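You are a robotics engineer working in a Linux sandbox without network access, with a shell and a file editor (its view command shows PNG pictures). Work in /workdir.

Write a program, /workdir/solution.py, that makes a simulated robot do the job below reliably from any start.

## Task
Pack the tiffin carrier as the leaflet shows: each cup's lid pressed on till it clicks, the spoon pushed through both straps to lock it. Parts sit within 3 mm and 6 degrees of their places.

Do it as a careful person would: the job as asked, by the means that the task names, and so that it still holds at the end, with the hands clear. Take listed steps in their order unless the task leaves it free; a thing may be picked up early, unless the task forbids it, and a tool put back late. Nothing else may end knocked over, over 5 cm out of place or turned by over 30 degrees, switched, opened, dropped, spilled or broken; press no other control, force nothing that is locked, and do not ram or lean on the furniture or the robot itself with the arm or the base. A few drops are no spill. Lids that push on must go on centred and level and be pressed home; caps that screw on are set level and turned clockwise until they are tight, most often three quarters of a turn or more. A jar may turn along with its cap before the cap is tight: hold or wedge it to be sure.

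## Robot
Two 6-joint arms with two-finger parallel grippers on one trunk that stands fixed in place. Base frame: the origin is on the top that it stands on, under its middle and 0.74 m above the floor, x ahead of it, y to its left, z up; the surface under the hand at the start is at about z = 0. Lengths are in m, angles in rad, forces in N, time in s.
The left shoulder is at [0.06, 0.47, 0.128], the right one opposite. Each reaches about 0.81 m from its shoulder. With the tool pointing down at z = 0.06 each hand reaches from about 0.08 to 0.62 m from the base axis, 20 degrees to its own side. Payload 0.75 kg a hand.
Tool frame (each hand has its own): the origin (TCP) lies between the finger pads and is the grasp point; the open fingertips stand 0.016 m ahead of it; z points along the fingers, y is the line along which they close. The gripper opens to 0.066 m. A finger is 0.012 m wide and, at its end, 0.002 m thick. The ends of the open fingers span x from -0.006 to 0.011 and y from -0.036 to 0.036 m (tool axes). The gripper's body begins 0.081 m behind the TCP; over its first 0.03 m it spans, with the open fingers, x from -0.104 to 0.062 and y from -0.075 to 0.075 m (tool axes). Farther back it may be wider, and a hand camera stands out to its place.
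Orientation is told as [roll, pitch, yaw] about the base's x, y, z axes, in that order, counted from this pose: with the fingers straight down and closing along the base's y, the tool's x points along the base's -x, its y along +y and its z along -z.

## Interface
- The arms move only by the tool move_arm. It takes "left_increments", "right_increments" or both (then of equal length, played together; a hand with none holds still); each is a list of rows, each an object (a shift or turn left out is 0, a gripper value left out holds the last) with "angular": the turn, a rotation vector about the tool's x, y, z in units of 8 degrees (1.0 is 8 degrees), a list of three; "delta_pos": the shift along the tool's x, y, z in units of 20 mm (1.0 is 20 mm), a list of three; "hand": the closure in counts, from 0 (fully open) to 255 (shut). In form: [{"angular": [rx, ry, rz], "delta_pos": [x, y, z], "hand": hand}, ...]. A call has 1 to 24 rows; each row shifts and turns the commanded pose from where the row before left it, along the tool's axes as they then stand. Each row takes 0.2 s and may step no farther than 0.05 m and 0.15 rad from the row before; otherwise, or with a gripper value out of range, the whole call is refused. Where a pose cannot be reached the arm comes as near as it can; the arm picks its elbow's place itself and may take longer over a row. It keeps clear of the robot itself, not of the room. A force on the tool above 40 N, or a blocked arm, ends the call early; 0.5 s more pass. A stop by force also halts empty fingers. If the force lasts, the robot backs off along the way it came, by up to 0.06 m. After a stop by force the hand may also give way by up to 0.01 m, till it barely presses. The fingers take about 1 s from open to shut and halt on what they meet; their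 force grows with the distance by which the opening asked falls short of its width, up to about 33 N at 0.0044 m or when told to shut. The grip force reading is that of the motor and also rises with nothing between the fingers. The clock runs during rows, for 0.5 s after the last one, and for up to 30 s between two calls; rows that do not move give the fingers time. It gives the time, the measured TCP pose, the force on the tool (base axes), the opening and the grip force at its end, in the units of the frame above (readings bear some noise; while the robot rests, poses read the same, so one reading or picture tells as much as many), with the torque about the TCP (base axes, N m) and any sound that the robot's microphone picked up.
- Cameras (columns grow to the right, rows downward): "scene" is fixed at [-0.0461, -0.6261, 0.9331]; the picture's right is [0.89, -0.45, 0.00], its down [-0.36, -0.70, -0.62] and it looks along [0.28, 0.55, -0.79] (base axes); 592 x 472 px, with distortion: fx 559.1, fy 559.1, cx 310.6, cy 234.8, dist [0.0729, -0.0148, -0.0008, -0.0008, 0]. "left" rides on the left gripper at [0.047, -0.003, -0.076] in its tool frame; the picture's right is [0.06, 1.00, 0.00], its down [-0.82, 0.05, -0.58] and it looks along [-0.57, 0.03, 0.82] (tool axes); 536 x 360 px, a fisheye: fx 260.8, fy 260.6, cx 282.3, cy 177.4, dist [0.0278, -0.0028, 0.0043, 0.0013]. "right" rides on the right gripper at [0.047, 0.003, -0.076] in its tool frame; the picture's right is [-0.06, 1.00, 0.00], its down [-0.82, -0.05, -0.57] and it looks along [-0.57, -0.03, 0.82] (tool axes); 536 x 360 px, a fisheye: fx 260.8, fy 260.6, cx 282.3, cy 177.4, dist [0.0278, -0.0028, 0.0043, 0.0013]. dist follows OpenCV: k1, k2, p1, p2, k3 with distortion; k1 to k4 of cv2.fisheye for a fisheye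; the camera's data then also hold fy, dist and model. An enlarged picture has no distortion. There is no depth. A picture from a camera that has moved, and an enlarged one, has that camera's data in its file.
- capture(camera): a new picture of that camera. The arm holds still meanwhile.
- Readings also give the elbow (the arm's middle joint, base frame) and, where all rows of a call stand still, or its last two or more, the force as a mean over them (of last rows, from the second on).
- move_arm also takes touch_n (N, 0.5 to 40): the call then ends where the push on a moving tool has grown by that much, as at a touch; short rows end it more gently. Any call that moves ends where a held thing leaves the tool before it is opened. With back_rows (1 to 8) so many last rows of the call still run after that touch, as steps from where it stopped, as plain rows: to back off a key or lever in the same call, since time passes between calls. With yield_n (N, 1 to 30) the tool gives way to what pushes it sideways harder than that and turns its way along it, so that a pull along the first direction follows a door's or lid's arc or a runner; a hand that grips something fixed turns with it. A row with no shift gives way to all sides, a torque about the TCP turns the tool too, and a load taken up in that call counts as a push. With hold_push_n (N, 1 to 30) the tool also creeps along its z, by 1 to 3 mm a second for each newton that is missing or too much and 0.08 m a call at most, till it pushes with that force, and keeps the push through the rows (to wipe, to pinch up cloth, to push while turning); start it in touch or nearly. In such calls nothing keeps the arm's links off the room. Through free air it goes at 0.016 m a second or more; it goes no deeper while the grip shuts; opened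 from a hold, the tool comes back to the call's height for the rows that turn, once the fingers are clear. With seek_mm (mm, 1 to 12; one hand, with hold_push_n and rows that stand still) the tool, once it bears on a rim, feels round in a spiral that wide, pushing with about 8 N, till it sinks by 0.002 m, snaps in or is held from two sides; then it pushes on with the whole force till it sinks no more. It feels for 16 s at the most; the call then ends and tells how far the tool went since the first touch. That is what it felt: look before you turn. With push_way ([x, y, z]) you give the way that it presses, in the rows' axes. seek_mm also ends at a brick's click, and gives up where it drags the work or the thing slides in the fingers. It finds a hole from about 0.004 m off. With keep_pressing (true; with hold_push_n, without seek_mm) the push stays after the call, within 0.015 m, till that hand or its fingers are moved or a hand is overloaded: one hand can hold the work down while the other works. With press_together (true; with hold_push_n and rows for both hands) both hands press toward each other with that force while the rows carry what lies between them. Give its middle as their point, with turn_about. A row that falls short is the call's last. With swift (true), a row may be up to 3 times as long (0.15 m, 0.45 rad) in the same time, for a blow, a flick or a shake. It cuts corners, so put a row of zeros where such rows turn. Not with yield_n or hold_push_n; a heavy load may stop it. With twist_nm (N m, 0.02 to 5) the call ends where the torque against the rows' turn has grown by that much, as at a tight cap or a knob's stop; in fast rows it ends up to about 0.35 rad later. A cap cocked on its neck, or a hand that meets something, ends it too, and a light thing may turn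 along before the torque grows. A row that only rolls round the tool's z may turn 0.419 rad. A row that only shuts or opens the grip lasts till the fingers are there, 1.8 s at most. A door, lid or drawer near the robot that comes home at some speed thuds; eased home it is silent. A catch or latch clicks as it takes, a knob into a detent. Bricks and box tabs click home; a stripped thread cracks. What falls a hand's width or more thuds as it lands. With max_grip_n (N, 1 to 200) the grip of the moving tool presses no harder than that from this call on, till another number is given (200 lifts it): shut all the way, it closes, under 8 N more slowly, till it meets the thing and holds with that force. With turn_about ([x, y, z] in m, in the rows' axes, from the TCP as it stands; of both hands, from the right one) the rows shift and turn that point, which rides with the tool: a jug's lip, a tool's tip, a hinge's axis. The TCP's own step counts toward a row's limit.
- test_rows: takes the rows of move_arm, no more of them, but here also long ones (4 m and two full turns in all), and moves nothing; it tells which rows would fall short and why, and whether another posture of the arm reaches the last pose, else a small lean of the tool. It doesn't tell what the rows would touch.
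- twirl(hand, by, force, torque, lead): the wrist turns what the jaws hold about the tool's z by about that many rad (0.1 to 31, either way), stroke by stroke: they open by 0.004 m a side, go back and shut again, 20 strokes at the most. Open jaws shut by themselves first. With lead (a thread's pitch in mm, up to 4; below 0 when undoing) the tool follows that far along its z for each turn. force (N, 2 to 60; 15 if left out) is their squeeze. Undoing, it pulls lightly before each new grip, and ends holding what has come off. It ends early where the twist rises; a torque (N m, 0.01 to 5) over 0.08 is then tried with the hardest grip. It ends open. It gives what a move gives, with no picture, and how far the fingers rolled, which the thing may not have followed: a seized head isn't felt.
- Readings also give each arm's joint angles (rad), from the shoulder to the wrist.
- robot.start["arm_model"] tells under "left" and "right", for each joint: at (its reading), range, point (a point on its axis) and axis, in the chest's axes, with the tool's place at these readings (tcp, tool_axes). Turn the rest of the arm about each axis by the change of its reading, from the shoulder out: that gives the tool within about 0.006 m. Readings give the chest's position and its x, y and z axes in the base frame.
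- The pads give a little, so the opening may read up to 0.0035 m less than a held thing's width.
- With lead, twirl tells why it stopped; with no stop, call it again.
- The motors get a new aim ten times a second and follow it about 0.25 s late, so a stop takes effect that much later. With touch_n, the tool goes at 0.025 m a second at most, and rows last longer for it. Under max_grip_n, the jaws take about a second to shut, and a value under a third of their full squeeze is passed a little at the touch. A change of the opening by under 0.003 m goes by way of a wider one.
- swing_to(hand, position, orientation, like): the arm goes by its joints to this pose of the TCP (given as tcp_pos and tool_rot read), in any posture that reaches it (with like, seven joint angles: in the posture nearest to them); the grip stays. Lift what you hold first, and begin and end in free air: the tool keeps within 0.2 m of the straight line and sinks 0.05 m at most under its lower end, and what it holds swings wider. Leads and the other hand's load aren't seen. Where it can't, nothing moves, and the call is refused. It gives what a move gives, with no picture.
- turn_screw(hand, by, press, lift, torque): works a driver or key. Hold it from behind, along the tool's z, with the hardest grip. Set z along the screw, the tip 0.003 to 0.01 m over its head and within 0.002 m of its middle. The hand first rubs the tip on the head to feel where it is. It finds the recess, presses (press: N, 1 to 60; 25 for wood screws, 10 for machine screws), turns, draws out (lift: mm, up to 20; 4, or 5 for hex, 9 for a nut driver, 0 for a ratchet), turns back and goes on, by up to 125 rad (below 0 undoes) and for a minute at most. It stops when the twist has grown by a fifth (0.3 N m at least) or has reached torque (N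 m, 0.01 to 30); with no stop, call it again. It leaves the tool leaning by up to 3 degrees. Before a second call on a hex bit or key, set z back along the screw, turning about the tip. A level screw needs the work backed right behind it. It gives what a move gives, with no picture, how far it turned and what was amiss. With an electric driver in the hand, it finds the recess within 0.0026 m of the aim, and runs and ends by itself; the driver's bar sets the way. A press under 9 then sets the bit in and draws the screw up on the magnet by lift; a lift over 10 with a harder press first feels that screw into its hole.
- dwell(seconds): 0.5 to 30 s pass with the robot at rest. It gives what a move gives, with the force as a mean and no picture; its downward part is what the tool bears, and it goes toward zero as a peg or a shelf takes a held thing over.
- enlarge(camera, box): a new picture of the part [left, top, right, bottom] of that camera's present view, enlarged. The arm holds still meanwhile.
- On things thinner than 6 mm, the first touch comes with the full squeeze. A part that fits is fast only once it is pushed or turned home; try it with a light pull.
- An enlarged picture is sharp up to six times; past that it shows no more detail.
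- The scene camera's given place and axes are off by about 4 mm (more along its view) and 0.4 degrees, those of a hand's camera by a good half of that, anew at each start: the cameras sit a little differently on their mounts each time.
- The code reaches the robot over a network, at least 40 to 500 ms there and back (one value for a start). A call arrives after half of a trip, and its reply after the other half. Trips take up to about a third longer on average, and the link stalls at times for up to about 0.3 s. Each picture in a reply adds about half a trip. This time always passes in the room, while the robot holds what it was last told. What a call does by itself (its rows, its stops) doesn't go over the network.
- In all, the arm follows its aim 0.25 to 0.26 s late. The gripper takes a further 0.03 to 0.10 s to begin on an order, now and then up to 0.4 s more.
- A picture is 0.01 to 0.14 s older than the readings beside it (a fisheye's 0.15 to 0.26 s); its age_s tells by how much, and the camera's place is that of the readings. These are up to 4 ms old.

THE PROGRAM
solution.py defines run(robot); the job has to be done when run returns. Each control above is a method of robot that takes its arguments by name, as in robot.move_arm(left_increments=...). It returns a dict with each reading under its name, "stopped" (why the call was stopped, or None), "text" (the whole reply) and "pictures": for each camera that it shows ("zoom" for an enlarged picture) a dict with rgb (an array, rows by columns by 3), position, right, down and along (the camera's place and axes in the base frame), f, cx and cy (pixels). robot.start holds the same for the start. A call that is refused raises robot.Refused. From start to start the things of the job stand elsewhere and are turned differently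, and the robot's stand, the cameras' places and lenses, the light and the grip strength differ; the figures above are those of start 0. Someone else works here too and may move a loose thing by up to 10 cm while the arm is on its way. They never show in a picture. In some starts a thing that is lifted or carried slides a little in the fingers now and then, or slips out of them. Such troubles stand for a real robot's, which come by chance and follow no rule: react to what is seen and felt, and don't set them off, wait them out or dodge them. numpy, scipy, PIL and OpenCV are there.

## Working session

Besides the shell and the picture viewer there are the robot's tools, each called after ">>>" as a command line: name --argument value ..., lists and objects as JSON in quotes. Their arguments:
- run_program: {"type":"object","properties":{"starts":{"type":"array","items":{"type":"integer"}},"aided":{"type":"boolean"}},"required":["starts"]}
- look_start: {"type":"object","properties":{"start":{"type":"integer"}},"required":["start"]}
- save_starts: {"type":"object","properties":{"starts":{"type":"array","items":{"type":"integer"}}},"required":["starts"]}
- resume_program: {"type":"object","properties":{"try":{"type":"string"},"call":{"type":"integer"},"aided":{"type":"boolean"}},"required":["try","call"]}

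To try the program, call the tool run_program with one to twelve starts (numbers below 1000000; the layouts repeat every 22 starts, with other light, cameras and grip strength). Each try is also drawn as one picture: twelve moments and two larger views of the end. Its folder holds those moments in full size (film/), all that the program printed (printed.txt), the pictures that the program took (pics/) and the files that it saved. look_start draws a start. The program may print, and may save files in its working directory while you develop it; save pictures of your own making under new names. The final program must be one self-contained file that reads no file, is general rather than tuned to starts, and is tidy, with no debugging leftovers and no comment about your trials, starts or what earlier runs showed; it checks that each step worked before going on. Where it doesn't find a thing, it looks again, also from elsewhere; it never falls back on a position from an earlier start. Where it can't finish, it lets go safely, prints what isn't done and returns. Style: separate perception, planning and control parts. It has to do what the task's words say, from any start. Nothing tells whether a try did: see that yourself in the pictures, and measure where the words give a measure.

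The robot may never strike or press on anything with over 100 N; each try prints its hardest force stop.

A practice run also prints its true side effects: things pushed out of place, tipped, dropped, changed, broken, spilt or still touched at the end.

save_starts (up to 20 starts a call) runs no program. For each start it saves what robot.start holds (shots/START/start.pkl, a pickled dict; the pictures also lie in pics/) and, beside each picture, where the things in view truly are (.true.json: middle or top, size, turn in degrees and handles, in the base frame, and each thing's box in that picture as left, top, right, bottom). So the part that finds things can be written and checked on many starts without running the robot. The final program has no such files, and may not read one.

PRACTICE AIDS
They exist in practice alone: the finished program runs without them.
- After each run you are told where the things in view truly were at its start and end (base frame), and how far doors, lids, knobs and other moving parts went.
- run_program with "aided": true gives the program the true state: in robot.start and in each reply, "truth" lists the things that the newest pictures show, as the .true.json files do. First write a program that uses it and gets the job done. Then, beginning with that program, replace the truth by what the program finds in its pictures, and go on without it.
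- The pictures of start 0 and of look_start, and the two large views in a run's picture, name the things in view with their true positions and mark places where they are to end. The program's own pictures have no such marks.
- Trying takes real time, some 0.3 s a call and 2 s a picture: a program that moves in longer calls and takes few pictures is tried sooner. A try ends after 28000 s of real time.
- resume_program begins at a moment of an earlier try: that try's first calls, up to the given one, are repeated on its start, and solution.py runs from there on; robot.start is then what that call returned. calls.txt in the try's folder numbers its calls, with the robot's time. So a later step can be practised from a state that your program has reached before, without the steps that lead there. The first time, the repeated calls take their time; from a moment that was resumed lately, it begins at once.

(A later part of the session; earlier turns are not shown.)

```bash
cd /workdir; cat src/80_job.py
```

```text
# ======================================================================================
# The job: handling one thing
# ======================================================================================

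FINGERTIPS = np.array([PAD + [0, 0.01, 0], PAD - [0, 0.01, 0]])


def view(x, y, yaw, lean=0):
    return pose([x, y, SAFE_HEIGHT], rot_z(yaw * DEG) @ rot_y(lean * DEG) @ TOOL_DOWN)


RESTS = {"left": view(0.30, 0.47, 35), "right": view(0.06, -0.88, -90)}
VIEWS = [("left", RESTS["left"]), ("right", view(0.36, -0.33, 35, 10)), ("right", view(0.28, -0.42, 0, 15)),
         ("left", view(0.24, 0.27, -105, 10)), ("left", view(0.36, 0.25, -20)), ("left", view(0.25, 0.45, 115, 10))]


class Handler:
    """Takes things and puts them down, looking before and after each step."""

    def __init__(self, robot):
        self.world = World(robot.start)
        self.eyes, self.planner = Eyes(robot, self.world), Planner(self.world)
        self.tracker = Tracker(self.eyes)
        self.arms = {limb: Arm(robot, self.world, limb) for limb in self.world.limbs.values()}
        self.limb, self.grasp = self.world.limbs["left"], None

    @property
    def arm(self):
        return self.arms[self.limb]

    def lift(self, limb):
        path = self.planner.rise(limb)
        if path:
            self.arms[limb].follow([path], STEADY)

    def approach(self, limb, goal, lowest=0):
        """Takes the tool through free air to where a straight way leads on to the goal."""
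        self.lift(limb)
        self.arms[limb].regain_aim()
        self.arms[limb].follow(self.planner.route(limb, goal, lowest), FAST)

    def park(self, *limbs):
        for limb in limbs:
            if deviation(limb.pose(), RESTS[limb.name], PALM.skin).max() > 0.04:
                self.approach(limb, RESTS[limb.name], SAFE_HEIGHT)

    def survey(self, wanted, least=0):
        """Looks over the table from ever more places, until the wanted things are found."""
        world = self.world
        self.park(self.limb, *self.arms)
        self.tracker.take_stock(self.eyes.overview())
        for count, (opening, (name, goal)) in enumerate(itertools.product((FULL_OPENING, 5 * MM), VIEWS)):
            limb = world.limbs[name]
            if count >= least and not set(wanted) & set(world.missing):
                break
            with suppress(Setback):
                self.approach(limb, goal, SAFE_HEIGHT)
                if not world.held_by(limb) and abs(limb.opening - opening) > 3 * MM:
                    self.arms[limb].grip(opening)
                self.tracker.take_stock(self.eyes.calibrate(limb))
            if name == "left" and goal is not RESTS[name] and set(wanted) & set(world.missing):
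                self.tracker.take_stock(self.eyes.overview())

    def seek(self, thing, floor=0):
        """Looks for a missing thing near where it was, on a floor in the carrier and all over the table."""
        eyes, world = self.eyes, self.world
        if thing in world.things:
            Search(eyes, eyes.hand_picture(self.limb)).run()
        if thing in world.things and thing in world.missing:
            Search(eyes, eyes.scene_picture(thing, margin=0.14)).run()
        if floor and thing in world.missing:
            self.park(self.limb)
            Search(eyes, eyes.scene_picture(self.tracker.frame)).run(floor)
        if thing in world.missing:
            self.survey([thing])
        if thing in world.missing:
            raise Unfinished(f"the {thing.kind} is nowhere to be seen")

    def pick(self, kind):
        """The loose thing of this kind that is nearest to the frame."""
        if not self.world.loose(kind):
            self.seek(next(thing for thing in self.world.missing if thing.kind == kind))
        return min(self.world.loose(kind), key=lambda thing: distance(thing, self.tracker.frame.pose()))

    def take(self, thing, transfer):
        def above(height):
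            tool = thing.pose() @ grasp.tool
            return raised(tool, digging(tool, grasp.width)) @ pose(height * unit(tool[2, :3] * [1, 0, 1]))

        self.park(*(limb for limb in self.arms if limb is not transfer.limb))
        limb, grasp = self.limb, self.grasp = transfer.limb, transfer.grasp
        arm, eyes, tracker = self.arm, self.eyes, self.tracker
        thing.turn(transfer.turn)
        hover = lookout(thing, above(0))
        self.approach(limb, hover)
        if norm(difference(limb.pose(), hover)[:3]) > 25 * MM:
            tracker.check_frame(eyes.scene_picture(tracker.frame, margin=0.08))
            arm.slide(hover, FAST / 2)
        if self.planner.gauge(limb, FULL_OPENING)(limb.joints) > FREE_AIR / 2:
            arm.grip(FULL_OPENING)
        picture = eyes.calibrate(limb)
        tracker.recognise(picture, thing)
        tracker.review(picture, hover, thing)
        if deviation(lookout(thing, above(0)), hover, FINGERTIPS).max() > 15 * MM:
            raise Setback("it has been moved")
        if thing.kind in TIERS:
            tracker.check_lugs(thing, NUDGED, picture)
        arm.slide(above(27 * MM), opening=grasp.opening)
        tracker.recognise(eyes.hand_picture(limb), thing)
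        arm.settle(above(25 * MM), FINGERTIPS, (2.5, 6))
        arm.slide(above(3 * MM))
        arm.settle(above(0), FINGERTIPS, (1, 1.5))
        if deviation(limb.pose(), above(0), FINGERTIPS).max() > 9 * MM:
            raise Blocked("something is in the hand's way")
        if digging(raised(above(0), -MM), grasp.width):
            arm.press(limb.pose(), -2 * UP)
        arm.grip(0, grasp.force)
        if not max(0.45 * grasp.width, grasp.width - 5 * MM) < limb.opening < grasp.width + 3 * MM:
            arm.grip(grasp.opening)
            self.world.loosen(thing, spread(4, 8, 5, 4) if thing.kind == "spoon" else NUDGED)
            raise Setback("the fingers missed it")
        self.world.hand_over(thing, limb)
        self.world.loosen(thing, slip_of(thing) + spread(1, 1, 1, 1))

    def check_hold(self, thing, seat):
        """A thing that has twisted in the fingers may only go back to the table."""
        if self.limb.opening < 0.6 * MM:
            self.world.lose(thing)
            raise Setback("it has slipped out of the fingers")
        if seat.base and self.limb.opening < 0.45 * self.grasp.width:
            raise Setback("it has twisted in the fingers")

    def deliver(self, thing, seat):
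        """Carries what is held to a seat and presses it on; unless it has to click, it is let go there."""
        station = seat.station_of(thing)
        if station in (None, len(seat.way) - 1):
            self.lift(self.limb)
            self.check_hold(thing, seat)
            self.eyes.measure([self.eyes.hand_picture(self.limb)], thing, slip_of(thing), 9 * slip_of(thing))
            turn, station = self.planner.turn_for(thing, self.grasp, seat), len(seat.way) - 1
            if turn is None:
                raise Setback("it cannot be put there as it sits in the hand")
            thing.turn(inverse(turn))
            self.approach(self.limb, seat.pose(station) @ inverse(thing.local))
            if thing.kind in TIERS:
                self.tracker.check_lugs(thing, slip_of(thing))
        else:
            thing.turn(seat.nearest_turn(thing))
        self.arm.clicked = False
        self.lead_in(thing, seat, station)
        self.press_on(thing, seat)
        if seat.then:
            self.tracker.join(thing, seat, SLID)
        elif not isinstance(seat, Stroke):
            self.let_go(thing, seat)

    def lead_in(self, thing, seat, station):
        """Leads what is held from station to station; where it snags or slides, it goes back by one."""
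        def goal():
            return seat.pose(station) @ pose(seat.tight * shift * MM) @ inverse(thing.local)

        limb, arm, planned = self.limb, self.arm, thing.local
        shift, shifts = 0, itertools.cycle((1.2, -1.2, 0, 2.4, -2.4, 0))
        advanced, retreats = False, 0
        try:
            while retreats < 9:
                if seat.then and arm.clicked:
                    return
                self.check_hold(thing, seat)
                seen = self.tracker.watch(limb, thing, seat) or seat.base is None
                turned = tilt_of(inverse(planned) @ thing.local) > MOST_TILT
                if turned and not self.planner.has_room(thing, self.grasp, seat):
                    raise Setback("it has turned in the fingers")
                if seen and (seat.miss(thing, station) < seat.LEEWAY).all():
                    arm.settle(goal(), carry(thing.local, thing.shape.skin), seat.aims[station],
                               seat.direction(), free=station > 0)
                    if station == 0:
                        return
                    station, advanced = station - 1, True
                else:
                    if advanced and abs(seat.slant(thing)) > 2 * DEG:
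                        shift = np.clip(shift + 1.5 * np.sign(seat.slant(thing)), -2.4, 2.4)
                    elif advanced:
                        shift = next(shifts)
                    station, advanced, retreats = min(station + 1, len(seat.way) - 1), False, retreats + 1
                arm.slide(goal(), 1.5 * SLOW, free=station > 0)
            raise Setback("it does not go in")
        except Setback:
            self.back_out(seat, station)
            raise

    def back_out(self, seat, station):
        """Goes back along the seat's way without turning the hand."""
        tool, (here, *places) = self.limb.pose(), seat.poses()[station:]
        for place in places:
            self.arm.slide(pose(place[:3, 3] - here[:3, 3]) @ tool, 1.5 * SLOW)

    def press_on(self, thing, seat):
        arm, goal = self.arm, seat.pose() @ inverse(thing.local)
        for force in seat.forces:
            arm.press(goal, -UP * force)
            if arm.clicked:
                break
        if seat.then and not arm.clicked:
            arm.slide(seat.pose(2) @ inverse(thing.local))
            self.world.loosen(seat.base, SLID)
            raise Setback("it did not click")
        if seat.forces:
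            arm.relax()

    def pull_test(self, lid, seat):
        """A click may go unheard: the lid is on if its cup comes up with it."""
        self.lift(self.limb)
        self.check_hold(lid, seat)
        return self.tracker.cup_hangs(self.limb, lid, seat)

    def let_go(self, thing, seat):
        self.world.hand_over(thing, seat.base)
        self.arm.grip(self.grasp.release)
        self.arm.slide(raised(self.limb.pose(), 45 * MM))
        self.tracker.see_off(self.limb, thing, seat)

    def spot_for(self, thing):
        """A free spot on the table for a thing as it sits in the hand, or None."""
        spots = self.planner.spots(thing)
        return next((spot for spot in spots if self.planner.turn_for(thing, self.grasp, spot) is not None), None)

    def fill(self, seat, thing):
        """Brings a thing to its seat; after a setback it goes on from how things then stand."""
        grasps, spot, setbacks, blocks = grasps_for(thing), None, 0, 0
        for _ in range(18):
            seat = seat.then if seat.then and seat.base.bearer is thing else seat
            try:
                if self.tracker.frame in self.world.missing:
                    self.seek(self.tracker.frame)
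                elif thing in self.world.missing:
                    self.seek(thing, seat.base and seat.pose()[2, 3])
                elif thing.bearer is self.limb:
                    if setbacks:
                        self.arm.grip(0, self.grasp.force)
                    if setbacks and seat.then and self.pull_test(thing, seat):
                        seat = seat.then
                    self.deliver(thing, (self.spot_for(thing) if setbacks > 2 else spot) or seat)
                    if isinstance(seat, Stroke) and thing.bearer:
                        return
                elif seat.holds(thing):
                    return
                elif (transfer := self.planner.transfer(thing, seat, grasps)).limb:
                    self.take(thing, transfer)
                    spot, setbacks = None if transfer.seat is seat else transfer.seat, 0
                else:
                    self.sweep_in(thing)
            except Setback as setback:
                print(f"{thing.kind}: {setback}")
                setbacks += 1
                if isinstance(setback, Blocked):
                    grasps, blocks = [grasp for grasp in grasps if grasp is not self.grasp], blocks + 1
                if blocks > 3:
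                    break
        raise Unfinished(f"the {thing.kind} could not be brought to its place")

    def sweep_in(self, thing):
        """Sweeps a cup or lid that no hand can take nearer with the spoon."""
        if thing.kind not in ROUND or thing.bearer:
            raise Unfinished(f"no arm can bring the {thing.kind} to its place")
        spoon = self.pick("spoon")
        self.fill(self.planner.stroke(spoon, thing), spoon)
        self.world.lose(thing)
        self.withdraw()

    def withdraw(self):
        """Sets down what is still held, on a free spot if possible, and takes both hands away."""
        for attempt in range(4):
            with suppress(Setback):
                thing = self.world.held_by(self.limb)
                spot = thing and attempt < 2 and self.spot_for(thing)
                if spot:
                    self.deliver(thing, spot)
                elif thing:
                    self.arm.slide(raised(self.limb.pose(), -self.planner.descent(self.limb)))
                    self.world.hand_over(thing, None)
                    self.arm.grip(self.grasp.release)
                self.park(self.limb, *self.arms)


# ======================================================================================
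# The job: the leaflet's steps
# ======================================================================================

class Packer:
    """Packs the carrier from the bottom up."""

    def __init__(self, handler):
        self.handler, self.world, self.frame = handler, handler.world, handler.tracker.frame
        self.to_do = ["rice tier", "empty tier", *["pickle cup"] * 3, *["lid"] * 3,
                      "empty tier", *["chutney cup"] * 3, *["lid"] * 3, "cover", "spoon"]

    def put_next(self, seat):
        thing = self.handler.pick(self.to_do[0])
        self.handler.fill(seat, thing)
        self.to_do.pop(0)
        return thing

    def lock_side(self):
        """The frame looks the same from both ends; the spoon's bowl goes where the arms reach better."""
        spoon, planner = self.handler.pick("spoon"), self.handler.planner
        return min((0, np.pi), key=lambda side: planner.effort(spoon, spoon_seat(self.frame, side).poses()))

    def pack(self):
        self.handler.survey(list(self.world.missing), least=2)
        self.handler.pick("frame")
        self.put_next(tier_seat(self.frame, 0))
        side = self.lock_side()
        bearings = np.add(CUP_BEARINGS, side)
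        for level in (1, 2):
            dish = self.put_next(tier_seat(self.frame, level))
            cups = [self.put_next(cup_seat(dish, bearing)) for bearing in bearings]
            for cup, bearing in zip(cups, bearings):
                self.put_next(lid_seat(cup, dish, bearing))
        self.put_next(cover_seat(self.frame))
        self.put_next(spoon_seat(self.frame, side))


def run(robot):
    handler = Handler(robot)
    packer = Packer(handler)
    try:
        packer.pack()
    except (Setback, Unfinished) as reason:
        print(f"Not finished: {reason}. Not packed: {', '.join(packer.to_do)}.")
    handler.withdraw()
```

```bash
cd /workdir; cat src/60_planning.py
```

```text
# ======================================================================================
# Planning: grasps and seats
# ======================================================================================

FRAME_FLOOR, TIER_PITCH, TIER_FLOOR, LID_SEAT, STRAP_TOP, CUP_RADIUS = 5, 56, 6, 27, 203.3, 32.9
CUP_BEARINGS = 90 * DEG, 210 * DEG, 330 * DEG
HOVER = 70 * MM
FINE, FAIR = (1.2, 2.5), (2.2, 4)


class Grasp:
    """The tool's pose in a part's axes, the part's width there, and the openings to take it and let it go."""

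    def __init__(self, tool, width, opening, release, cost=0, force=FULL_SQUEEZE):
        self.tool, self.width, self.opening, self.release = tool, width, opening, release
        self.cost, self.force = cost, force


def lookout(thing, tool):
    """From where the hand looks at a thing before it takes it there; a tier's lugs have to show."""
    return pose(HOVER * np.r_[-tool[:2, 2], 1]) @ tool @ pose([50 * MM * (thing.kind in TIERS), 0, 0])


def pinch(point, bearing, lean, roll):
    """The tool pose that closes along the bearing, its pads reaching down to the point."""
    rot = rot_z((bearing - 90) * DEG) @ rot_x(roll * DEG) @ rot_y(lean * DEG) @ TOOL_DOWN
    pad = np.multiply(point, MM) + UP * PAD_RADIUS * (abs(rot[2, 0]) + abs(rot[2, 2]))
    return pose(pad - rot @ PAD, rot)


def both_ways(*angles):
    return [0] + [side * angle for angle in angles for side in (-1, 1)]


def grasps_for(thing):
    """Leaning and rolling cost something, and so does a poor view of the part from the hand's camera.

    Fingers that lean far would slide off the spoon's tapered neck, so they take its bowl;
    if they close at a slant they squeeze gently, lest it flips.
    """
    def family(point, bearings, leans, sizes, cost=0, roll=0, force=FULL_SQUEEZE):
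        return [Grasp(pinch(point, bearing, lean, roll), *np.multiply(sizes, MM),
                      cost + abs(lean) / 15 * (1 + cost * bool(roll)), force)
                for bearing in bearings for lean in leans]

    steep = np.array(both_ways(15, 28, 38, 45, 50, 54))
    back, forth = steep[steep <= 0], steep[steep > 0]
    if thing.kind == "lid":
        options = family((0, 0, 9.8), [0], steep, (12.4, 30, 20))
    elif thing.kind in ROUND:
        options = (family((26, 0, 23.5), [0, 180], [0, -12, -24], (2.8, 16, 8))
                   + family((26, 0, 23.5), [0, 180], [12, 24], (2.8, 16, 8), 1)
                   + family((0, 0, 17), [0], back, (53.5, 66, 66), 0.3)
                   + family((0, 0, 17), [0], forth, (53.5, 66, 66), 2))
    elif thing.kind == "cover":
        options = [grasp for roll in both_ways(14)
                   for grasp in family((0, 0, 37.5), [0], steep[:9], (8.1, 30, 24), abs(roll) / 5, roll)]
    elif thing.kind == "spoon":
        options = []
        for roll in both_ways(7, 12, 15, 17, 18.5, 20):
            slant, force = (roll / 5) ** 2, 10 if roll else FULL_SQUEEZE
            for bearing, leans, cost in (-90, back, slant), (-90, forth, slant + 8), (90, steep, slant + 8):
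                options += family((62, 0, -8), [bearing], leans[abs(leans) < 20], (13, 32, 28), cost, roll, force)
                options += family((96, 0, -9.5), [bearing], leans, (31.5, 48, 44), cost + 2, roll, force)
    else:
        floor = 46 if thing.kind == "rice tier" else 39
        options = [grasp for angle in both_ways(15, 30) for grasp in
                   family(rot_z(angle * DEG) @ [0, 62.7, floor], [90 + angle, angle - 90],
                          both_ways(12, 24), (3.3, 18, 10), abs(angle) / 15)]
    return sorted(options, key=lambda grasp: grasp.cost)


def symmetries(thing):
    count = 24 if thing.kind in ROUND else 1 if thing.kind == "spoon" else 2
    return [pose(rot=rot_z(2 * np.pi * k / count)) for k in range(count)]


class Seat:
    """Where a part goes, on a base or on the table (None).

    Its way holds the part's poses from its place back to free air; the robot looks at each
    of these stations, and has an aim for how near it comes (mm, across and along the way).
    If it snags, it feels for the opening along the tight direction. The part is pressed on
    with the forces in turn and has to end within the play. A part that clicks onto its base
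    then goes on to another seat, and takes the base along.
    """

    LEEWAY = 4.5 * MM

    def __init__(self, base, place, stations, axis=UP, forces=(2,), play=(4, 4), tight=0 * UP, then=None):
        self.base, self.forces, self.play, self.then = base, forces, np.multiply(play, MM), then
        self.way = [place @ pose(np.multiply(offset, MM if np.ndim(offset) else axis * MM)) for offset in stations]
        self.aims, self.tight = list(stations.values()), tight

    def pose(self, station=0):
        return base_of(self.base) @ self.way[station]

    def poses(self):
        return [self.pose(station) for station in range(len(self.way))]

    def direction(self):
        return unit(self.pose(1)[:3, 3] - self.pose()[:3, 3])

    def nearest_turn(self, thing):
        """The turn that leaves the thing looking the same and best lines its axes up with the seat."""
        angle = yaw_of(inverse(thing.pose()) @ self.pose())
        step = 2 * np.pi / len(symmetries(thing))
        return pose(rot=rot_z(angle if thing.kind in ROUND else step * round(angle / step)))

    def miss(self, thing, station=0):
        return deviation(thing.pose() @ self.nearest_turn(thing), self.pose(station), thing.shape.skin,
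                         self.direction())

    def station_of(self, thing):
        """The station at which the thing is, or None if it is off the way."""
        misses = np.array([self.miss(thing, station) for station in range(len(self.way))])
        station = int(norm(misses).argmin())
        return station if (misses[station] < [8 * MM, 35 * MM]).all() else None

    def slant(self, thing):
        """How far the thing leans in the tight direction, as it does where its other side is caught."""
        return (inverse(self.pose()) @ thing.pose())[:2, 2] @ self.tight[:2]

    def holds(self, thing):
        centred = deviation(thing.pose(), self.pose(), [0 * UP], self.direction())[0] < 2.2 * MM
        return thing.bearer is self.base and not self.then and centred and (self.miss(thing) < self.play).all()


class Stroke(Seat):
    """The way on which the spoon's tail comes down beside a thing and sweeps it along an arc."""

    LEEWAY = 10 * MM

    def __init__(self, thing, yaw, length, radius):
        def swept(share):
            return pivot @ pose(rot=rot_z(-share * length / radius)) @ pose(-AHEAD * radius * MM)

        pivot = pose(levelled(thing.pose(), 0)[:3, 3], rot_z(yaw)) @ pose(AHEAD * radius * MM)
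        offsets = [(0, -behind * np.sign(length), up) for behind, up in ((20, 0), (28, 0), (30, 0), (42, 0), (42, 55))]
        super().__init__(None, pose(UP * 14 * MM, rot_y(-8 * DEG)) @ pose(AHEAD * 80 * MM),
                         dict.fromkeys(offsets, (3, 5)), forces=())
        self.way = [swept(share) @ place for share, place in zip((1, 2 / 3, 1 / 3, 0, 0), self.way)]
        self.track = [swept(share) for share in np.linspace(0, 1, 8)]


def tier_seat(frame, level):
    """A tier slips in between the straps from the side; then its lugs go down over their tips."""
    height = FRAME_FLOOR + level * TIER_PITCH
    top = STRAP_TOP - height
    between = [top - depth for depth in (125, 67, 48, 35) if top - depth > 14]
    stations = {0: FINE, **dict.fromkeys([7, *between, top - 24, (0, 28, top - 20), (0, 28, top + 10)], FAIR)}
    return Seat(frame, pose(UP * height * MM), stations, forces=(3,), tight=AHEAD)


def cover_seat(frame):
    stations = {0: FAIR, 7: FAIR, 16: FAIR, 27: FINE, 40: FAIR}
    return Seat(frame, pose(UP * (FRAME_FLOOR + 3 * TIER_PITCH) * MM), stations, forces=(3,), tight=AHEAD)


def cup_place(bearing):
    return pose(rot_z(bearing) @ [CUP_RADIUS, 0, TIER_FLOOR] * MM)


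def cup_seat(dish, bearing):
    return Seat(dish, cup_place(bearing), {0: FINE, 6: FINE, 20: FAIR, 37: FAIR, 68: FAIR})


def lid_seat(cup, dish, bearing):
    """A lid keeps off the dish's rim on its way down. Once it is on, the cup is set right by it."""
    closed = Seat(dish, raised(cup_place(bearing), LID_SEAT * MM), {0: FINE, 5: FINE, 37: FAIR, 68: FAIR})
    inward = {tuple(rot_z(bearing) @ offset): FAIR for offset in ((-4, 0, 17), (-5, 0, 40))}
    return Seat(cup, pose(UP * LID_SEAT * MM), {0: (2.2, 4.5), 8: FINE, **inward}, forces=(4, 7, 11, 15),
                then=closed)


def spoon_seat(frame, side):
    """The blade passes the middle of the first slot and dips a little toward the cover."""
    line = pose(rot=rot_z(side)) @ pose([67.5 * MM, 0, 185.2 * MM], rot_y(-0.6 * DEG))
    guided = 3, 4
    stations = {0: (3.5, 0.9), 8: guided, 20: guided, 30: FAIR, 45: FAIR, 90: guided, 135: guided, 153: guided,
                163: FINE, 185: FAIR}
    return Seat(frame, line @ pose([-39.2 * MM, 0, 0]), stations, axis=AHEAD, forces=(), play=(7, 2.2),
                tight=-1.8 * UP)


def table_seat(thing, x, y, yaw):
    lying = raised(SPOON_ON_TABLE, MM) if thing.kind == "spoon" else pose()
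    return Seat(None, pose([x, y, 0], rot_z(yaw)) @ lying, {0: (4, 4), 8: (4, 4), 45: (4, 4)})


# ======================================================================================
# Planning: clearance, transfers and paths
# ======================================================================================

Transfer = namedtuple("Transfer", "cost limb grasp turn seat")
TOO_COSTLY, RELAY_COST = 44, 3
FREE_AIR, SAFE_HEIGHT, MOST_TILT = 0.02, 0.31, 8 * DEG


def gap_between(movers, obstacles, limit):
    """The least distance between two lists of placed shapes, or the limit if that is less."""
    centres = np.array([carry(place, shape.centre) for shape, place in obstacles])
    radii = np.array([shape.radius for shape, _ in obstacles])
    for shape, place in movers:
        for k in np.flatnonzero(norm(centres - carry(place, shape.centre)) < radii + shape.radius + limit):
            other, where = obstacles[k]
            relative = inverse(where) @ place
            limit = other.gap_to(carry(relative, shape.skin), limit)
            limit = shape.gap_to(carry(inverse(relative), other.skin), limit)
            if limit <= 0:
                return 0
    return limit


def height_of(movers):
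    return min((shape.skin @ place[2, :3]).min() + place[2, 3] for shape, place in movers)


def digging(tool, opening):
    """How far the fingers would reach into the table."""
    return max(0, -height_of(fingers_at(tool, opening)))


def gap_to_base(limb, palm):
    """The robot by itself keeps the palm well clear of the arm's base."""
    return gap_between([palm], [limb.base()], 80 * MM) - 40 * MM


def strain(joints):
    """What a posture costs: more near the joints' limits and with the arm stretched."""
    room = np.minimum(joints - JOINT_LOW, JOINT_HIGH - joints).min()
    if room < 0.03 or joints[2] < 0.48 or joints[4] < 0.2:
        return np.inf
    return (2 * max(0, 1 - room / 0.25) ** 2 + 8 * max(0, 1.15 - joints[2]) ** 2 + 40 * max(0, 0.62 - joints[2])
            + 4 * max(0, 0.6 - joints[4]) + 0.04 * joints[5] ** 2)


def bent(joints, elbow):
    """The posture drawn up and in until the elbow has that bend; a stretched arm feels forces that are not there."""
    return joints + max(0, elbow - joints[2]) * np.array([0, -0.75, 1, 0, -0.25, 0])


def straight(limb, start, goal, step=4 * MM):
    """The joint path on which the tool goes straight from one pose to another."""
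    delta = difference(goal, start)
    count = int(max(norm(delta[:3]) / step, norm(delta[3:]) / 0.05)) + 1
    return [limb.solve(nudged(start, delta * (k + 1) / count)) for k in range(count)]


class Planner:
    """Chooses arms, grasps, spots and paths in the world as it is known."""

    def __init__(self, world):
        self.world = world

    def obstacles(self, *movers):
        things = [thing for thing in self.world.things if not any(map(thing.goes_with, movers))]
        return self.world.fixtures() + [(thing.shape, thing.pose()) for thing in things]

    def overhang(self, points):
        """How far points lie beyond the part of the table on which the job's things were seen."""
        planes = self.world.ground.equations
        return max(0, (points[:, :2] @ planes[:, :2].T + planes[:, 2]).max())

    def crowding(self, limb, tools, opening, obstacles):
        """What it costs that the arm passes near things at these poses."""
        gap = 15 * MM
        for tool in tools:
            upper, fore, palm, *fingers = limb.shapes(limb.solve(tool), opening)
            gap = min(height_of([fore, palm]), gap_between([fore, palm], obstacles, 2 * gap)) / 2
            gap = gap_between([upper, *fingers], obstacles, min(gap, gap_to_base(limb, palm)))
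            if gap < 1.2 * MM:
                return np.inf
        return (9 * MM / gap - 0.6 + 0.5 * digging(tools[0], opening) / MM
                + 12 * self.overhang(carry(tools[0], PALM.skin[::12])))

    def stances(self, thing, places, taking):
        """A function of limb and grasp: the cost and the thing's turn that suit these places best."""
        obstacles, turns = self.obstacles(thing), symmetries(thing)

        @lru_cache(maxsize=None)
        def stance(limb, grasp):
            ways = [[place @ turn @ grasp.tool for place in places] for turn in turns]
            if taking:
                ways = [[tool, raised(tool, 25 * MM), lookout(thing, tool)] for tool, *_ in ways]
            strains = [max(strain(limb.true_joints(tool) - limb.errors[:6]) for tool in (way[0], way[-1]))
                       for way in ways]
            best = TOO_COSTLY, None
            for k in np.argsort(strains):
                if strains[k] < best[0] - 0.2:
                    opening = grasp.opening if taking else grasp.release
                    cost = strains[k] + self.crowding(limb, ways[k], opening, obstacles)
                    best = (cost, turns[k]) if cost < best[0] else best
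            return best
        return stance

    def cheapest(self, grasps, taking, putting, seat, bound):
        best = Transfer(bound, None, None, None, seat)
        for grasp, limb in itertools.product(grasps, self.world.limbs.values()):
            if grasp.cost < best.cost and grasp.cost + taking(limb, grasp)[0] < best.cost:
                cost = grasp.cost + taking(limb, grasp)[0] + putting(limb, grasp)[0]
                if cost < best.cost:
                    best = Transfer(cost, limb, grasp, taking(limb, grasp)[1], seat)
        return best

    def transfer(self, thing, seat, grasps):
        """The best way to bring a thing to a seat, or else to a spot from which that is easier.

        Fingers that are wide open find room only on the table.
        """
        taking = self.stances(thing, [thing.pose()], True)
        putting = self.stances(thing, seat.poses(), False)
        slim = [grasp for grasp in grasps if grasp.release < FULL_OPENING]
        best = self.cheapest(slim, taking, putting, seat, TOO_COSTLY)
        for count, spot in enumerate(self.spots(thing)[:60] if best.cost > RELAY_COST + 3 else []):
            if count >= 8 and best.limb and thing.kind in ROUND:
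                break
            resting = self.stances(thing, spot.poses(), True)
            first = self.cheapest(grasps, taking, resting, spot, best.cost - RELAY_COST)
            second = self.cheapest(slim, resting, putting, seat, best.cost - RELAY_COST - first.cost)
            if first.limb and second.limb:
                best = first._replace(cost=first.cost + second.cost + RELAY_COST)
        return best

    def effort(self, thing, places, taking=False, bound=TOO_COSTLY):
        """What it costs at the least to take a thing at these places, or to lead it along them."""
        stance = self.stances(thing, places, taking)
        return self.cheapest(grasps_for(thing), stance, lambda *_: (0, None), None, bound).cost

    def stroke(self, spoon, thing):
        """The best stroke that brings a thing well within reach."""
        obstacles = self.obstacles(thing, spoon)
        best = TOO_COSTLY, None
        yaws, lengths = np.radians(both_ways(*range(10, 80, 10))) + np.pi, both_ways(80, 130, 180, 230)[1:]
        for yaw, length, radius in itertools.product(yaws, lengths, (250, 1000)):
            stroke = Stroke(thing, yaw, length, radius)
            movers = [(spoon.shape, place) for place in stroke.poses()] + [(thing.shape, p) for p in stroke.track]
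            if gap_between(movers, obstacles, FREE_AIR) > FREE_AIR / 2:
                beyond = pose(1.025 * stroke.track[-1][:3, 3])
                cost = abs(length) / 100 + self.effort(thing, [beyond], True, best[0])
                cost += self.effort(spoon, stroke.poses(), False, best[0] - cost + 1)
                best = (cost, stroke) if cost < best[0] else best
        if best[1] is None:
            raise Unfinished(f"the {thing.kind} is out of reach")
        return best[1]

    def turn_for(self, thing, grasp, seat):
        """The turn at which a thing best goes to a seat as it sits in the hand, or None."""
        actual = Grasp(inverse(thing.local), grasp.width, grasp.opening, grasp.release)
        return self.stances(thing, seat.poses(), False)(thing.bearer, actual)[1]

    def has_room(self, thing, grasp, seat):
        """Whether the hand can go all the way to a seat with the thing turned as it is."""
        limb, tools = thing.bearer, [place @ inverse(thing.local) for place in seat.poses()]
        return np.isfinite(sum(strain(limb.solve(tool)) for tool in tools)
                           + self.crowding(limb, tools, grasp.release, self.obstacles(thing)))

    def spots(self, thing):
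        """Seats on free parts of the table; roomy ones near to both arms come first."""
        obstacles, options = self.obstacles(thing), []
        yaws = np.arange(0, 2 * np.pi / len(symmetries(thing)) - DEG, 30 * DEG)
        for x, y, yaw in itertools.product(np.arange(0.1, 0.56, 0.04), np.arange(-0.32, 0.6, 0.04), yaws):
            seat = table_seat(thing, x, y, yaw)
            if self.overhang(carry(seat.pose(), thing.shape.skin[::6])) == 0:
                gap = gap_between([(thing.shape, seat.pose())], obstacles, 3 * FREE_AIR)
                if gap > FREE_AIR:
                    reach = max(norm(limb.shoulder[:2, 3] - [x, y]) for limb in self.world.limbs.values())
                    options.append((reach - 2 * gap, seat))
        return [seat for _, seat in sorted(options, key=lambda option: option[0])]

    def gauge(self, limb, opening=None):
        """A function of the joints: the gap between the limb with its load and all else."""
        others = [link for other in self.world.limbs.values() if other is not limb for link in other.shapes()]
        obstacles = self.obstacles(limb) + others
        carried = [(t.shape, inverse(limb.pose()) @ t.pose()) for t in self.world.things if t.goes_with(limb)]

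        def gap(joints, floor=0):
            links = limb.shapes(joints, opening)
            load = [(shape, links[2][1] @ local) for shape, local in carried]
            least = min(height_of(links[1:] + load) - floor, gap_to_base(limb, links[2]),
                        gap_between(links[2:3] + load, links[:1], 2 * FREE_AIR))
            return min(gap_between(links[1:] + load, obstacles, least), 3 * gap_between(links[:1], obstacles, 0.01))
        return gap

    def rise(self, limb):
        """The joint path on which the tool goes up until it is in free air, or as free as it can get."""
        gap, path = self.gauge(limb), [limb.joints]
        while len(path) < 25 and gap(path[-1]) < 1.4 * FREE_AIR:
            joints = bent(limb.solve(raised(limb.pose(path[-1]), 10 * MM)), min(0.7, limb.joints[2]))
            if np.isinf(strain(bent(joints, 0.7))):
                break
            path.append(joints)
        return path[1:1 + np.argmax([gap(joints) for joints in path])]

    def descent(self, limb):
        """How far the tool can go straight down until it or its load meets something."""
        gap = self.gauge(limb)
        return next((depth for depth in np.arange(0, 0.4, 2 * MM)
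                     if gap(limb.solve(raised(limb.pose(), -depth))) <= 0), 0)

    def route(self, limb, goal, lowest):
        """Joint paths up and across to where a straight way leads on to the goal; a load stays upright."""
        held, gap = self.world.held_by(limb), self.gauge(limb)
        if self.overhang(np.array([limb.pose()[:3, 3], goal[:3, 3]])) > 0.08:
            lowest = SAFE_HEIGHT

        def upright(joints):
            if held is None or held.kind in ("lid", "spoon"):
                return joints
            place = limb.pose(joints) @ held.local
            excess = 1 - MOST_TILT / max(MOST_TILT, tilt_of(place))
            return limb.solve(nudged(place, excess * difference(levelled(place), place)) @ inverse(held.local))

        def via(tool, elbow, radius, height):
            """The tool drawn up and in as far as that is easy; for the rest the whole arm tips back."""
            outward = (tool[:3, 3] - limb.shoulder[:3, 3]) * [1, 1, 0]
            shift = UP * max(0, max(lowest, height) - tool[2, 3]) - unit(outward) * max(0, norm(outward) - radius)
            for share in np.linspace(1, 0, 11):
                joints = limb.solve(pose(share * shift) @ tool)
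                if strain(joints) < 4:
                    break
            joints = bent(joints, elbow)
            lacking = max(0, tool[2, 3] + shift[2] - limb.pose(joints)[2, 3])
            return joints - np.eye(6)[1] * min(0.5, lacking / norm(outward))

        def across(first, last):
            length = norm(limb.pose(last)[:3, 3] - limb.pose(first)[:3, 3])
            count = int(abs(last - first).max() / 0.05 + length / 0.025)
            return [upright(first + (last - first) * (k + 1) / (count + 1)) for k in range(count)] + [last]

        needs = [min(FREE_AIR, 0.7 * gap(end)) for end in (limb.joints, limb.solve(goal))]
        best = -0.6 * FREE_AIR, None
        for option in itertools.product((0.85, 0), (1, 0.5, 0.4, 0.28), (0.1, 0.15, 0.2, 0.25, 0.28, 0.31, 0.34)):
            first, last = via(limb.pose(), *option), via(goal, *option)
            legs = [straight(limb, limb.pose(), limb.pose(first), 0.015), across(first, last),
                    straight(limb, limb.pose(last), goal, 0.015)]
            path = np.concatenate(legs)
            if (path < JOINT_LOW).any() or (path > JOINT_HIGH).any() or abs(np.diff(path, axis=0)).max() > 0.6:
                continue
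            spare = 0
            for leg, need, floor in ((legs[1], FREE_AIR, 55 * MM), (legs[0], needs[0], 0), (legs[2], needs[1], 0)):
                for joints in leg:
                    if spare > best[0] and need > 0:
                        spare = min(spare, (gap(joints, floor) / need - 1) * FREE_AIR)
            best = (spare, legs[:2]) if spare > best[0] else best
            if spare == 0:
                break
        if best[1] is None:
            raise Setback("there is no free way for the arm")
        return best[1]
```

```bash
cd /workdir; cat tools/show.sh tools/fsum.sh; cat exp/full.py; cat tools/dev.py
```

```text
#!/bin/bash
# show.sh RUN from to [pattern to drop]
awk -v a=$2 -v b=$3 '$1>=a && $1<=b' /workdir/runs/$1/dev.txt | grep -v "None \['stops so far: [0-9]*'\]\|${4:-   fit }" | sed 's/ dq \[[^]]*\]//; s/  */ /g' | cut -c1-${W:-160}
for n in ${@:-0 1 2 3 26 5 6 7 8 9 10 11 12 13 14 15 16 17 18 19 20 21}; do f=/tmp/fake$n.txt; echo "$n $(grep '== frame' $f | cut -c13-) relays $(grep -c RELAY $f) t $(tail -1 $f | cut -c4-) $(grep 'SETBACK\|Error' $f | cut -c22-50 | sort | uniq -c | tr -s ' \n' ' ')"; done
body=run
def run(robot): dev_run(robot,body)
# ---------------- development wrapper (never part of the final file) ----------------
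import pickle, time, traceback
np.set_printoptions(precision=1, suppress=True, linewidth=200)
KIND={'tiffin frame':'frame','tiffin cover':'cover','locking spoon':'spoon','cup lid':'lid'}
class DEV: log=[]; lines=[]; truth=[]; t=0; npic=0; hook=None; fit=None; qs=[]; marks=[]
def say(*a):
    DEV.lines.append('%3d %5.0f '%(len(DEV.log),DEV.t)+' '.join(str(x) for x in a))
class Rec:
    def __init__(s,r):
        s.r=r; s.start=r.start; s.Refused=r.Refused; DEV.truth=r.start.get('truth',[])
    def __getattr__(s,name):
        def f(**kw):
            r=getattr(s.r,name)(**kw)
            d={k:v for k,v in r.items() if k!='pictures'}
            d['pictures']={c:{k:v for k,v in p.items() if k!='rgb'} for c,p in r.get('pictures',{}).items()}
            DEV.log.append((name,kw,d)); DEV.t=r.get('time',DEV.t); DEV.truth=r.get('truth') or DEV.truth
            extra=[l for l in r['text'].split('\n') if not l.startswith(('time','left_','right_','chest','left joints','right joints','taken','stops so far'))]
            extra=[e for e in extra if not e.startswith(('hardest press','stops so far'))]
            if (extra and name!='enlarge') or r['stopped']: say('  !!',name,r['stopped'],extra)
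            return r
        return f
MID={'frame':101.7,'rice tier':31,'empty tier':31,'pickle cup':16,'chutney cup':16,'lid':10,'cover':25,'spoon':-2.6}
def terr(thing):
    if thing.kind not in MID or not DEV.truth: return ''
    T=thing.pose(); c=carry(T,UP*MID[thing.kind]*MM)
    ts=[t for t in DEV.truth if KIND.get(t['name'],t['name'])==thing.kind]
    if not ts: return ''
    t=min(ts,key=lambda t:norm(t['centre']-c))
    e=(c-t['centre'])*1e3
    if norm(e)>60: return 'err far'
    y='' if thing.kind in ROUND else ' yaw %.1f'%((yaw_of(T)/DEG-t['yaw']+90)%180-90)
    return 'err %s%s tilt %.1f/%s'%(e,y,tilt_of(T)/DEG,t['tilt'])
def wrap(cls,name,after=None,before=None):
    f=getattr(cls,name)
    def g(s,*a,**k):
        b=before(s,*a,**k) if before else None
        r=f(s,*a,**k)
        if after: after(s,r,b,*a,**k)
        return r
    setattr(cls,name,g)
def _match(s,r,b,picture,anchor,samples,*a):
    DEV.qs.append(picture.camera[0]+str(round(r.quality*100)))
    if not isinstance(anchor,Thing):
        say('   fit',picture.camera,'mount' if anchor else 'align','n',len(samples),'q %.2f'%r.quality,'sur %.0f'%s.world.surprise(*s.reading(r,anchor)),r.delta*1e3)
        if DEV.hook: DEV.hook(picture,anchor,r)
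wrap(Eyes,'match',_match)
def _bf(s,r,b,picture,thing,slacks):
    if r:
        DEV.fits.append((r.fit,s.world.surprise(*s.reading(r.fit,thing)) if slacks else 0))
        if DEV.hook: DEV.hook(picture,thing,r.fit)
wrap(Eyes,'best_fit',_bf)
def _m0(s,pictures,thing,*a): DEV.fits=[]; DEV.qs=[]; return thing.pose()
def _m1(s,r,b,pictures,thing,*slacks):
    d=difference(thing.pose(),b)
    if DEV.fits and slacks: say('   see',thing.kind,r,'n',*[len(f.samples) for f,_ in DEV.fits],'q','/'.join(DEV.qs),'sur',*[round(x) for _,x in DEV.fits],d[:3]*1e3,d[3:]/DEG,terr(thing))
wrap(Eyes,'measure',_m1,_m0)
wrap(Arm,'follow',lambda s,r,b,legs,*a,**k: say('  mv',s.limb.name[0],(s.limb.pose()[:3,3]*1e3).round().astype(int),'miss',difference(s.limb.pose(),s.limb.pose(legs[-1][-1]))[:3]*1e3,'dq',(s.limb.joints-legs[-1][-1])*1e3,'F',s.reply[s.limb.name+'_force']))
wrap(Arm,'press',lambda s,r,b,goal,push,*a,**k: say('  press',push,'off',difference(s.limb.pose(),goal)*1e3,'F',s.reply[s.limb.name+'_force']))
wrap(Arm,'grip',lambda s,r,b,o,*a,**k: say('  grip %.1f -> %.1f'%(o*1e3,s.limb.opening*1e3),s.reply[s.limb.name+'_grasp_force']))
wrap(Planner,'stroke',lambda s,r,b,*a: say('== stroke',r.track[0][:2,3]*1e3,r.track[-1][:2,3]*1e3,'yaw %.0f'%(yaw_of(r.pose())/DEG),'cpu %.0f'%(time.process_time()-b)),lambda *a: time.process_time())
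def desc(thing,tr):
    if not tr.limb: return thing.kind+' NONE'
    T=thing.pose()@tr.turn@tr.grasp.tool
    return '%s at %s by %s cost %.1f/%.1f w %.0f lean %.0f%s'%(thing.kind,(thing.pose()[:2,3]*1e3).round(),tr.limb.name,tr.cost,tr.grasp.cost,tr.grasp.width*1e3,np.arcsin(T[2,0])/DEG,'' if tr.seat.base else ' RELAY %s'%(tr.seat.pose()[:2,3]*1e3).round())
wrap(Planner,'transfer',lambda s,r,b,thing,seat,g: say('== plan',desc(thing,r),'cpu %.0f'%(time.process_time()-b)),lambda *a: time.process_time())
def _w(s,r,b,limb,thing,seat):
    d=difference(inverse(seat.pose())@thing.pose()@seat.nearest_turn(thing),pose())
    tip=' tip %s'%(carry(inverse(s.frame.pose())@thing.pose(),[-.119,0,0])*1e3) if thing.kind=='spoon' else ''
    say('  AT',thing.kind,r,d[:3]*1e3,d[3:]/DEG,tip)
wrap(Tracker,'watch',_w)
_init=Setback.__init__
def _sb(s,*a): _init(s,*a); say('** SETBACK',*a)
Setback.__init__=_sb
def truth_things(w):
    for t in DEV.truth:
        k=KIND.get(t['name'],t['name'])
        thing=next((m for m in w.missing if m.kind==k),None)
        if thing: w.find(thing,pose(t['centre'][:2]+[0.0162 if k=='spoon' else 0],rot_z(t['yaw']*DEG)),spread(1,0.1,0.05,1))
def dev_run(robot,body):
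    t0=time.process_time(); R=Rec(robot)
    try: body(R)
    except Exception: say(traceback.format_exc()); print(traceback.format_exc()[-200:])
    say('cpu %.0f'%(time.process_time()-t0))
    if type(robot).__name__ not in ('Fake','Replay'):
        pickle.dump((robot.start,DEV.log),open('log.pkl','wb')); open('dev.txt','w').write('\n'.join(DEV.lines)+'\n')
```

```bash
cd /workdir; grep -n "== plan spoon\|SETBACK" runs/028_start146/dev.txt | head -20; grep -n "== plan\|SETBACK" runs/028_start99/dev.txt | cut -c1-140 | head -50; grep -n "== plan spoon\|SETBACK" runs/028_start140/dev.txt | cut -c1-140| head -20
```

```text
58:126   172 ** SETBACK the fingers missed it
70:133   179 ** SETBACK its lugs are elsewhere than they seemed
78:138   186 ** SETBACK it is not where it was
592:481   656 ** SETBACK it did not click
657:524   713 ** SETBACK it has slipped out of the fingers
660:526   716 ** SETBACK the arm stopped in row 1 (left hand): the held thing left the tool; the commanded pose is now the measured one
669:532   725 ** SETBACK its lugs are elsewhere than they seemed
689:551   757 ** SETBACK its lugs are elsewhere than they seemed
694:556   762 ** SETBACK its lugs are elsewhere than they seemed
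1203:920  1269 == plan spoon at [565. -62.] by right cost 26.9/13.7 w 13 lean -1 RELAY [220.  -0.] cpu 2
1239:959  1336 == plan spoon at [220.  -1.] by left cost 1.6/0.0 w 13 lean 1 cpu 0
1332:1027  1431 ** SETBACK it does not go in
1448:1101  1514 ** SETBACK it does not go in
9: 21    35 == plan rice tier at [253. 467.] by left cost 0.4/0.0 w 3 lean -0 cpu 0
106:102   126 == plan rice tier at [423. 293.] by left cost 2.4/0.0 w 3 lean 1 cpu 0
137:130   169 == plan rice tier at [421. 291.] by left cost 2.4/0.0 w 3 lean 1 cpu 0
160:149   192 == plan empty tier at [425. 525.] by left cost 0.4/0.0 w 3 lean -0 cpu 0
216:196   255 ** SETBACK it has turned in the fingers
223:202   265 ** SETBACK it cannot be put there as it sits in the hand
226:204   266 ** SETBACK it cannot be put there as it sits in the hand
247:227   297 == plan empty tier at [ 99. 161.] by left cost 0.4/0.0 w 3 lean 0 cpu 0
310:280   360 == plan pickle cup at [259. 319.] by left cost 3.3/0.8 w 3 lean -12 cpu 1
363:319   408 == plan pickle cup at [239. 171.] by left cost 2.6/1.6 w 3 lean -24 cpu 1
427:361   465 == plan pickle cup NONE cpu 0
429:361   465 == plan spoon at [502.  11.] by right cost 27.9/9.0 w 13 lean 0 RELAY [140. 160.] cpu 12
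464:398   536 == plan spoon at [140. 161.] by left cost 10.4/5.0 w 32 lean -44 RELAY [ 581. -108.] cpu 5
485:421   590 ** SETBACK there is no free way for the arm
488:424   594 ** SETBACK there is no free way for the arm
491:427   600 ** SETBACK there is no free way for the arm
511:450   637 == plan spoon at [138. 159.] by left cost 9.6/5.0 w 32 lean -44 RELAY [ 581. -108.] cpu 4
573:530   743 == plan pickle cup at [ 622. -189.] by right cost 9.6/1.6 w 3 lean -24 RELAY [340. -80.] cpu 4
606:564   799 == plan pickle cup at [341. -79.] by left cost 3.2/1.6 w 3 lean -24 cpu 0
677:607   866 == plan lid at [354. 111.] by left cost 1.2/0.0 w 12 lean 0 cpu 0
754:651   923 == plan lid at [363.  25.] by left cost 1.6/1.0 w 12 lean -15 cpu 0
829:693   977 == plan lid at [234. -16.] by left cost 1.7/1.0 w 12 lean -15 cpu 0
894:730  1029 == plan empty tier at [501. 759.] by left cost 0.9/0.0 w 3 lean -0 cpu 0
971:781  1095 == plan chutney cup at [177. 314.] by left cost 0.2/0.0 w 3 lean 0 cpu 0
1024:820  1145 == plan chutney cup at [245.  69.] by left cost 0.1/0.0 w 3 lean -0 cpu 0
1085:859  1196 == plan chutney cup at [100.  40.] by left cost 1.5/0.0 w 3 lean -0 cpu 0
1151:897  1248 == plan lid at [ 439. -103.] by left cost 4.0/2.5 w 12 lean -38 cpu 1
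1229:941  1305 == plan lid at [ 304. -146.] by left cost 3.1/2.5 w 12 lean -38 cpu 1
1301:981  1356 == plan lid at [167. -99.] by left cost 1.6/1.0 w 12 lean -15 cpu 0
1369:1022  1412 == plan cover at [309. 731.] by left cost 0.1/0.0 w 8 lean 0 cpu 0
1427:1066  1468 == plan spoon at [139. 159.] by left cost 2.0/0.0 w 13 lean 1 cpu 0
96: 99   130 ** SETBACK it is not where it was
1069:724   872 == plan spoon at [509.  -0.] by right cost 14.8/3.0 w 32 lean -15 RELAY [260.  -0.] cpu 8
1109:767   959 == plan spoon at [259.   0.] by left cost 7.0/3.9 w 32 lean -27 RELAY [508. -83.] cpu 4
1124:784   996 ** SETBACK the arm stopped in row 8 (left hand): the held thing left the tool; the commanded pose is now the measured one
1126:785   997 ** SETBACK it has slipped out of the fingers
1127:786   997 == plan spoon at [255.  -5.] by left cost 7.5/3.9 w 32 lean -28 RELAY [508. -83.] cpu 5
1346:977  1234 == plan spoon at [139.   1.] by left cost 1.8/0.0 w 13 lean 1 cpu 0
1364:995  1262 ** SETBACK the arm stopped in row 8 (left hand): the held thing left the tool; the commanded pose is now the measured one
1366:996  1263 ** SETBACK it has slipped out of the fingers
1367:997  1263 == plan spoon at [142.   4.] by left cost 1.1/0.0 w 13 lean -0 cpu 0
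```

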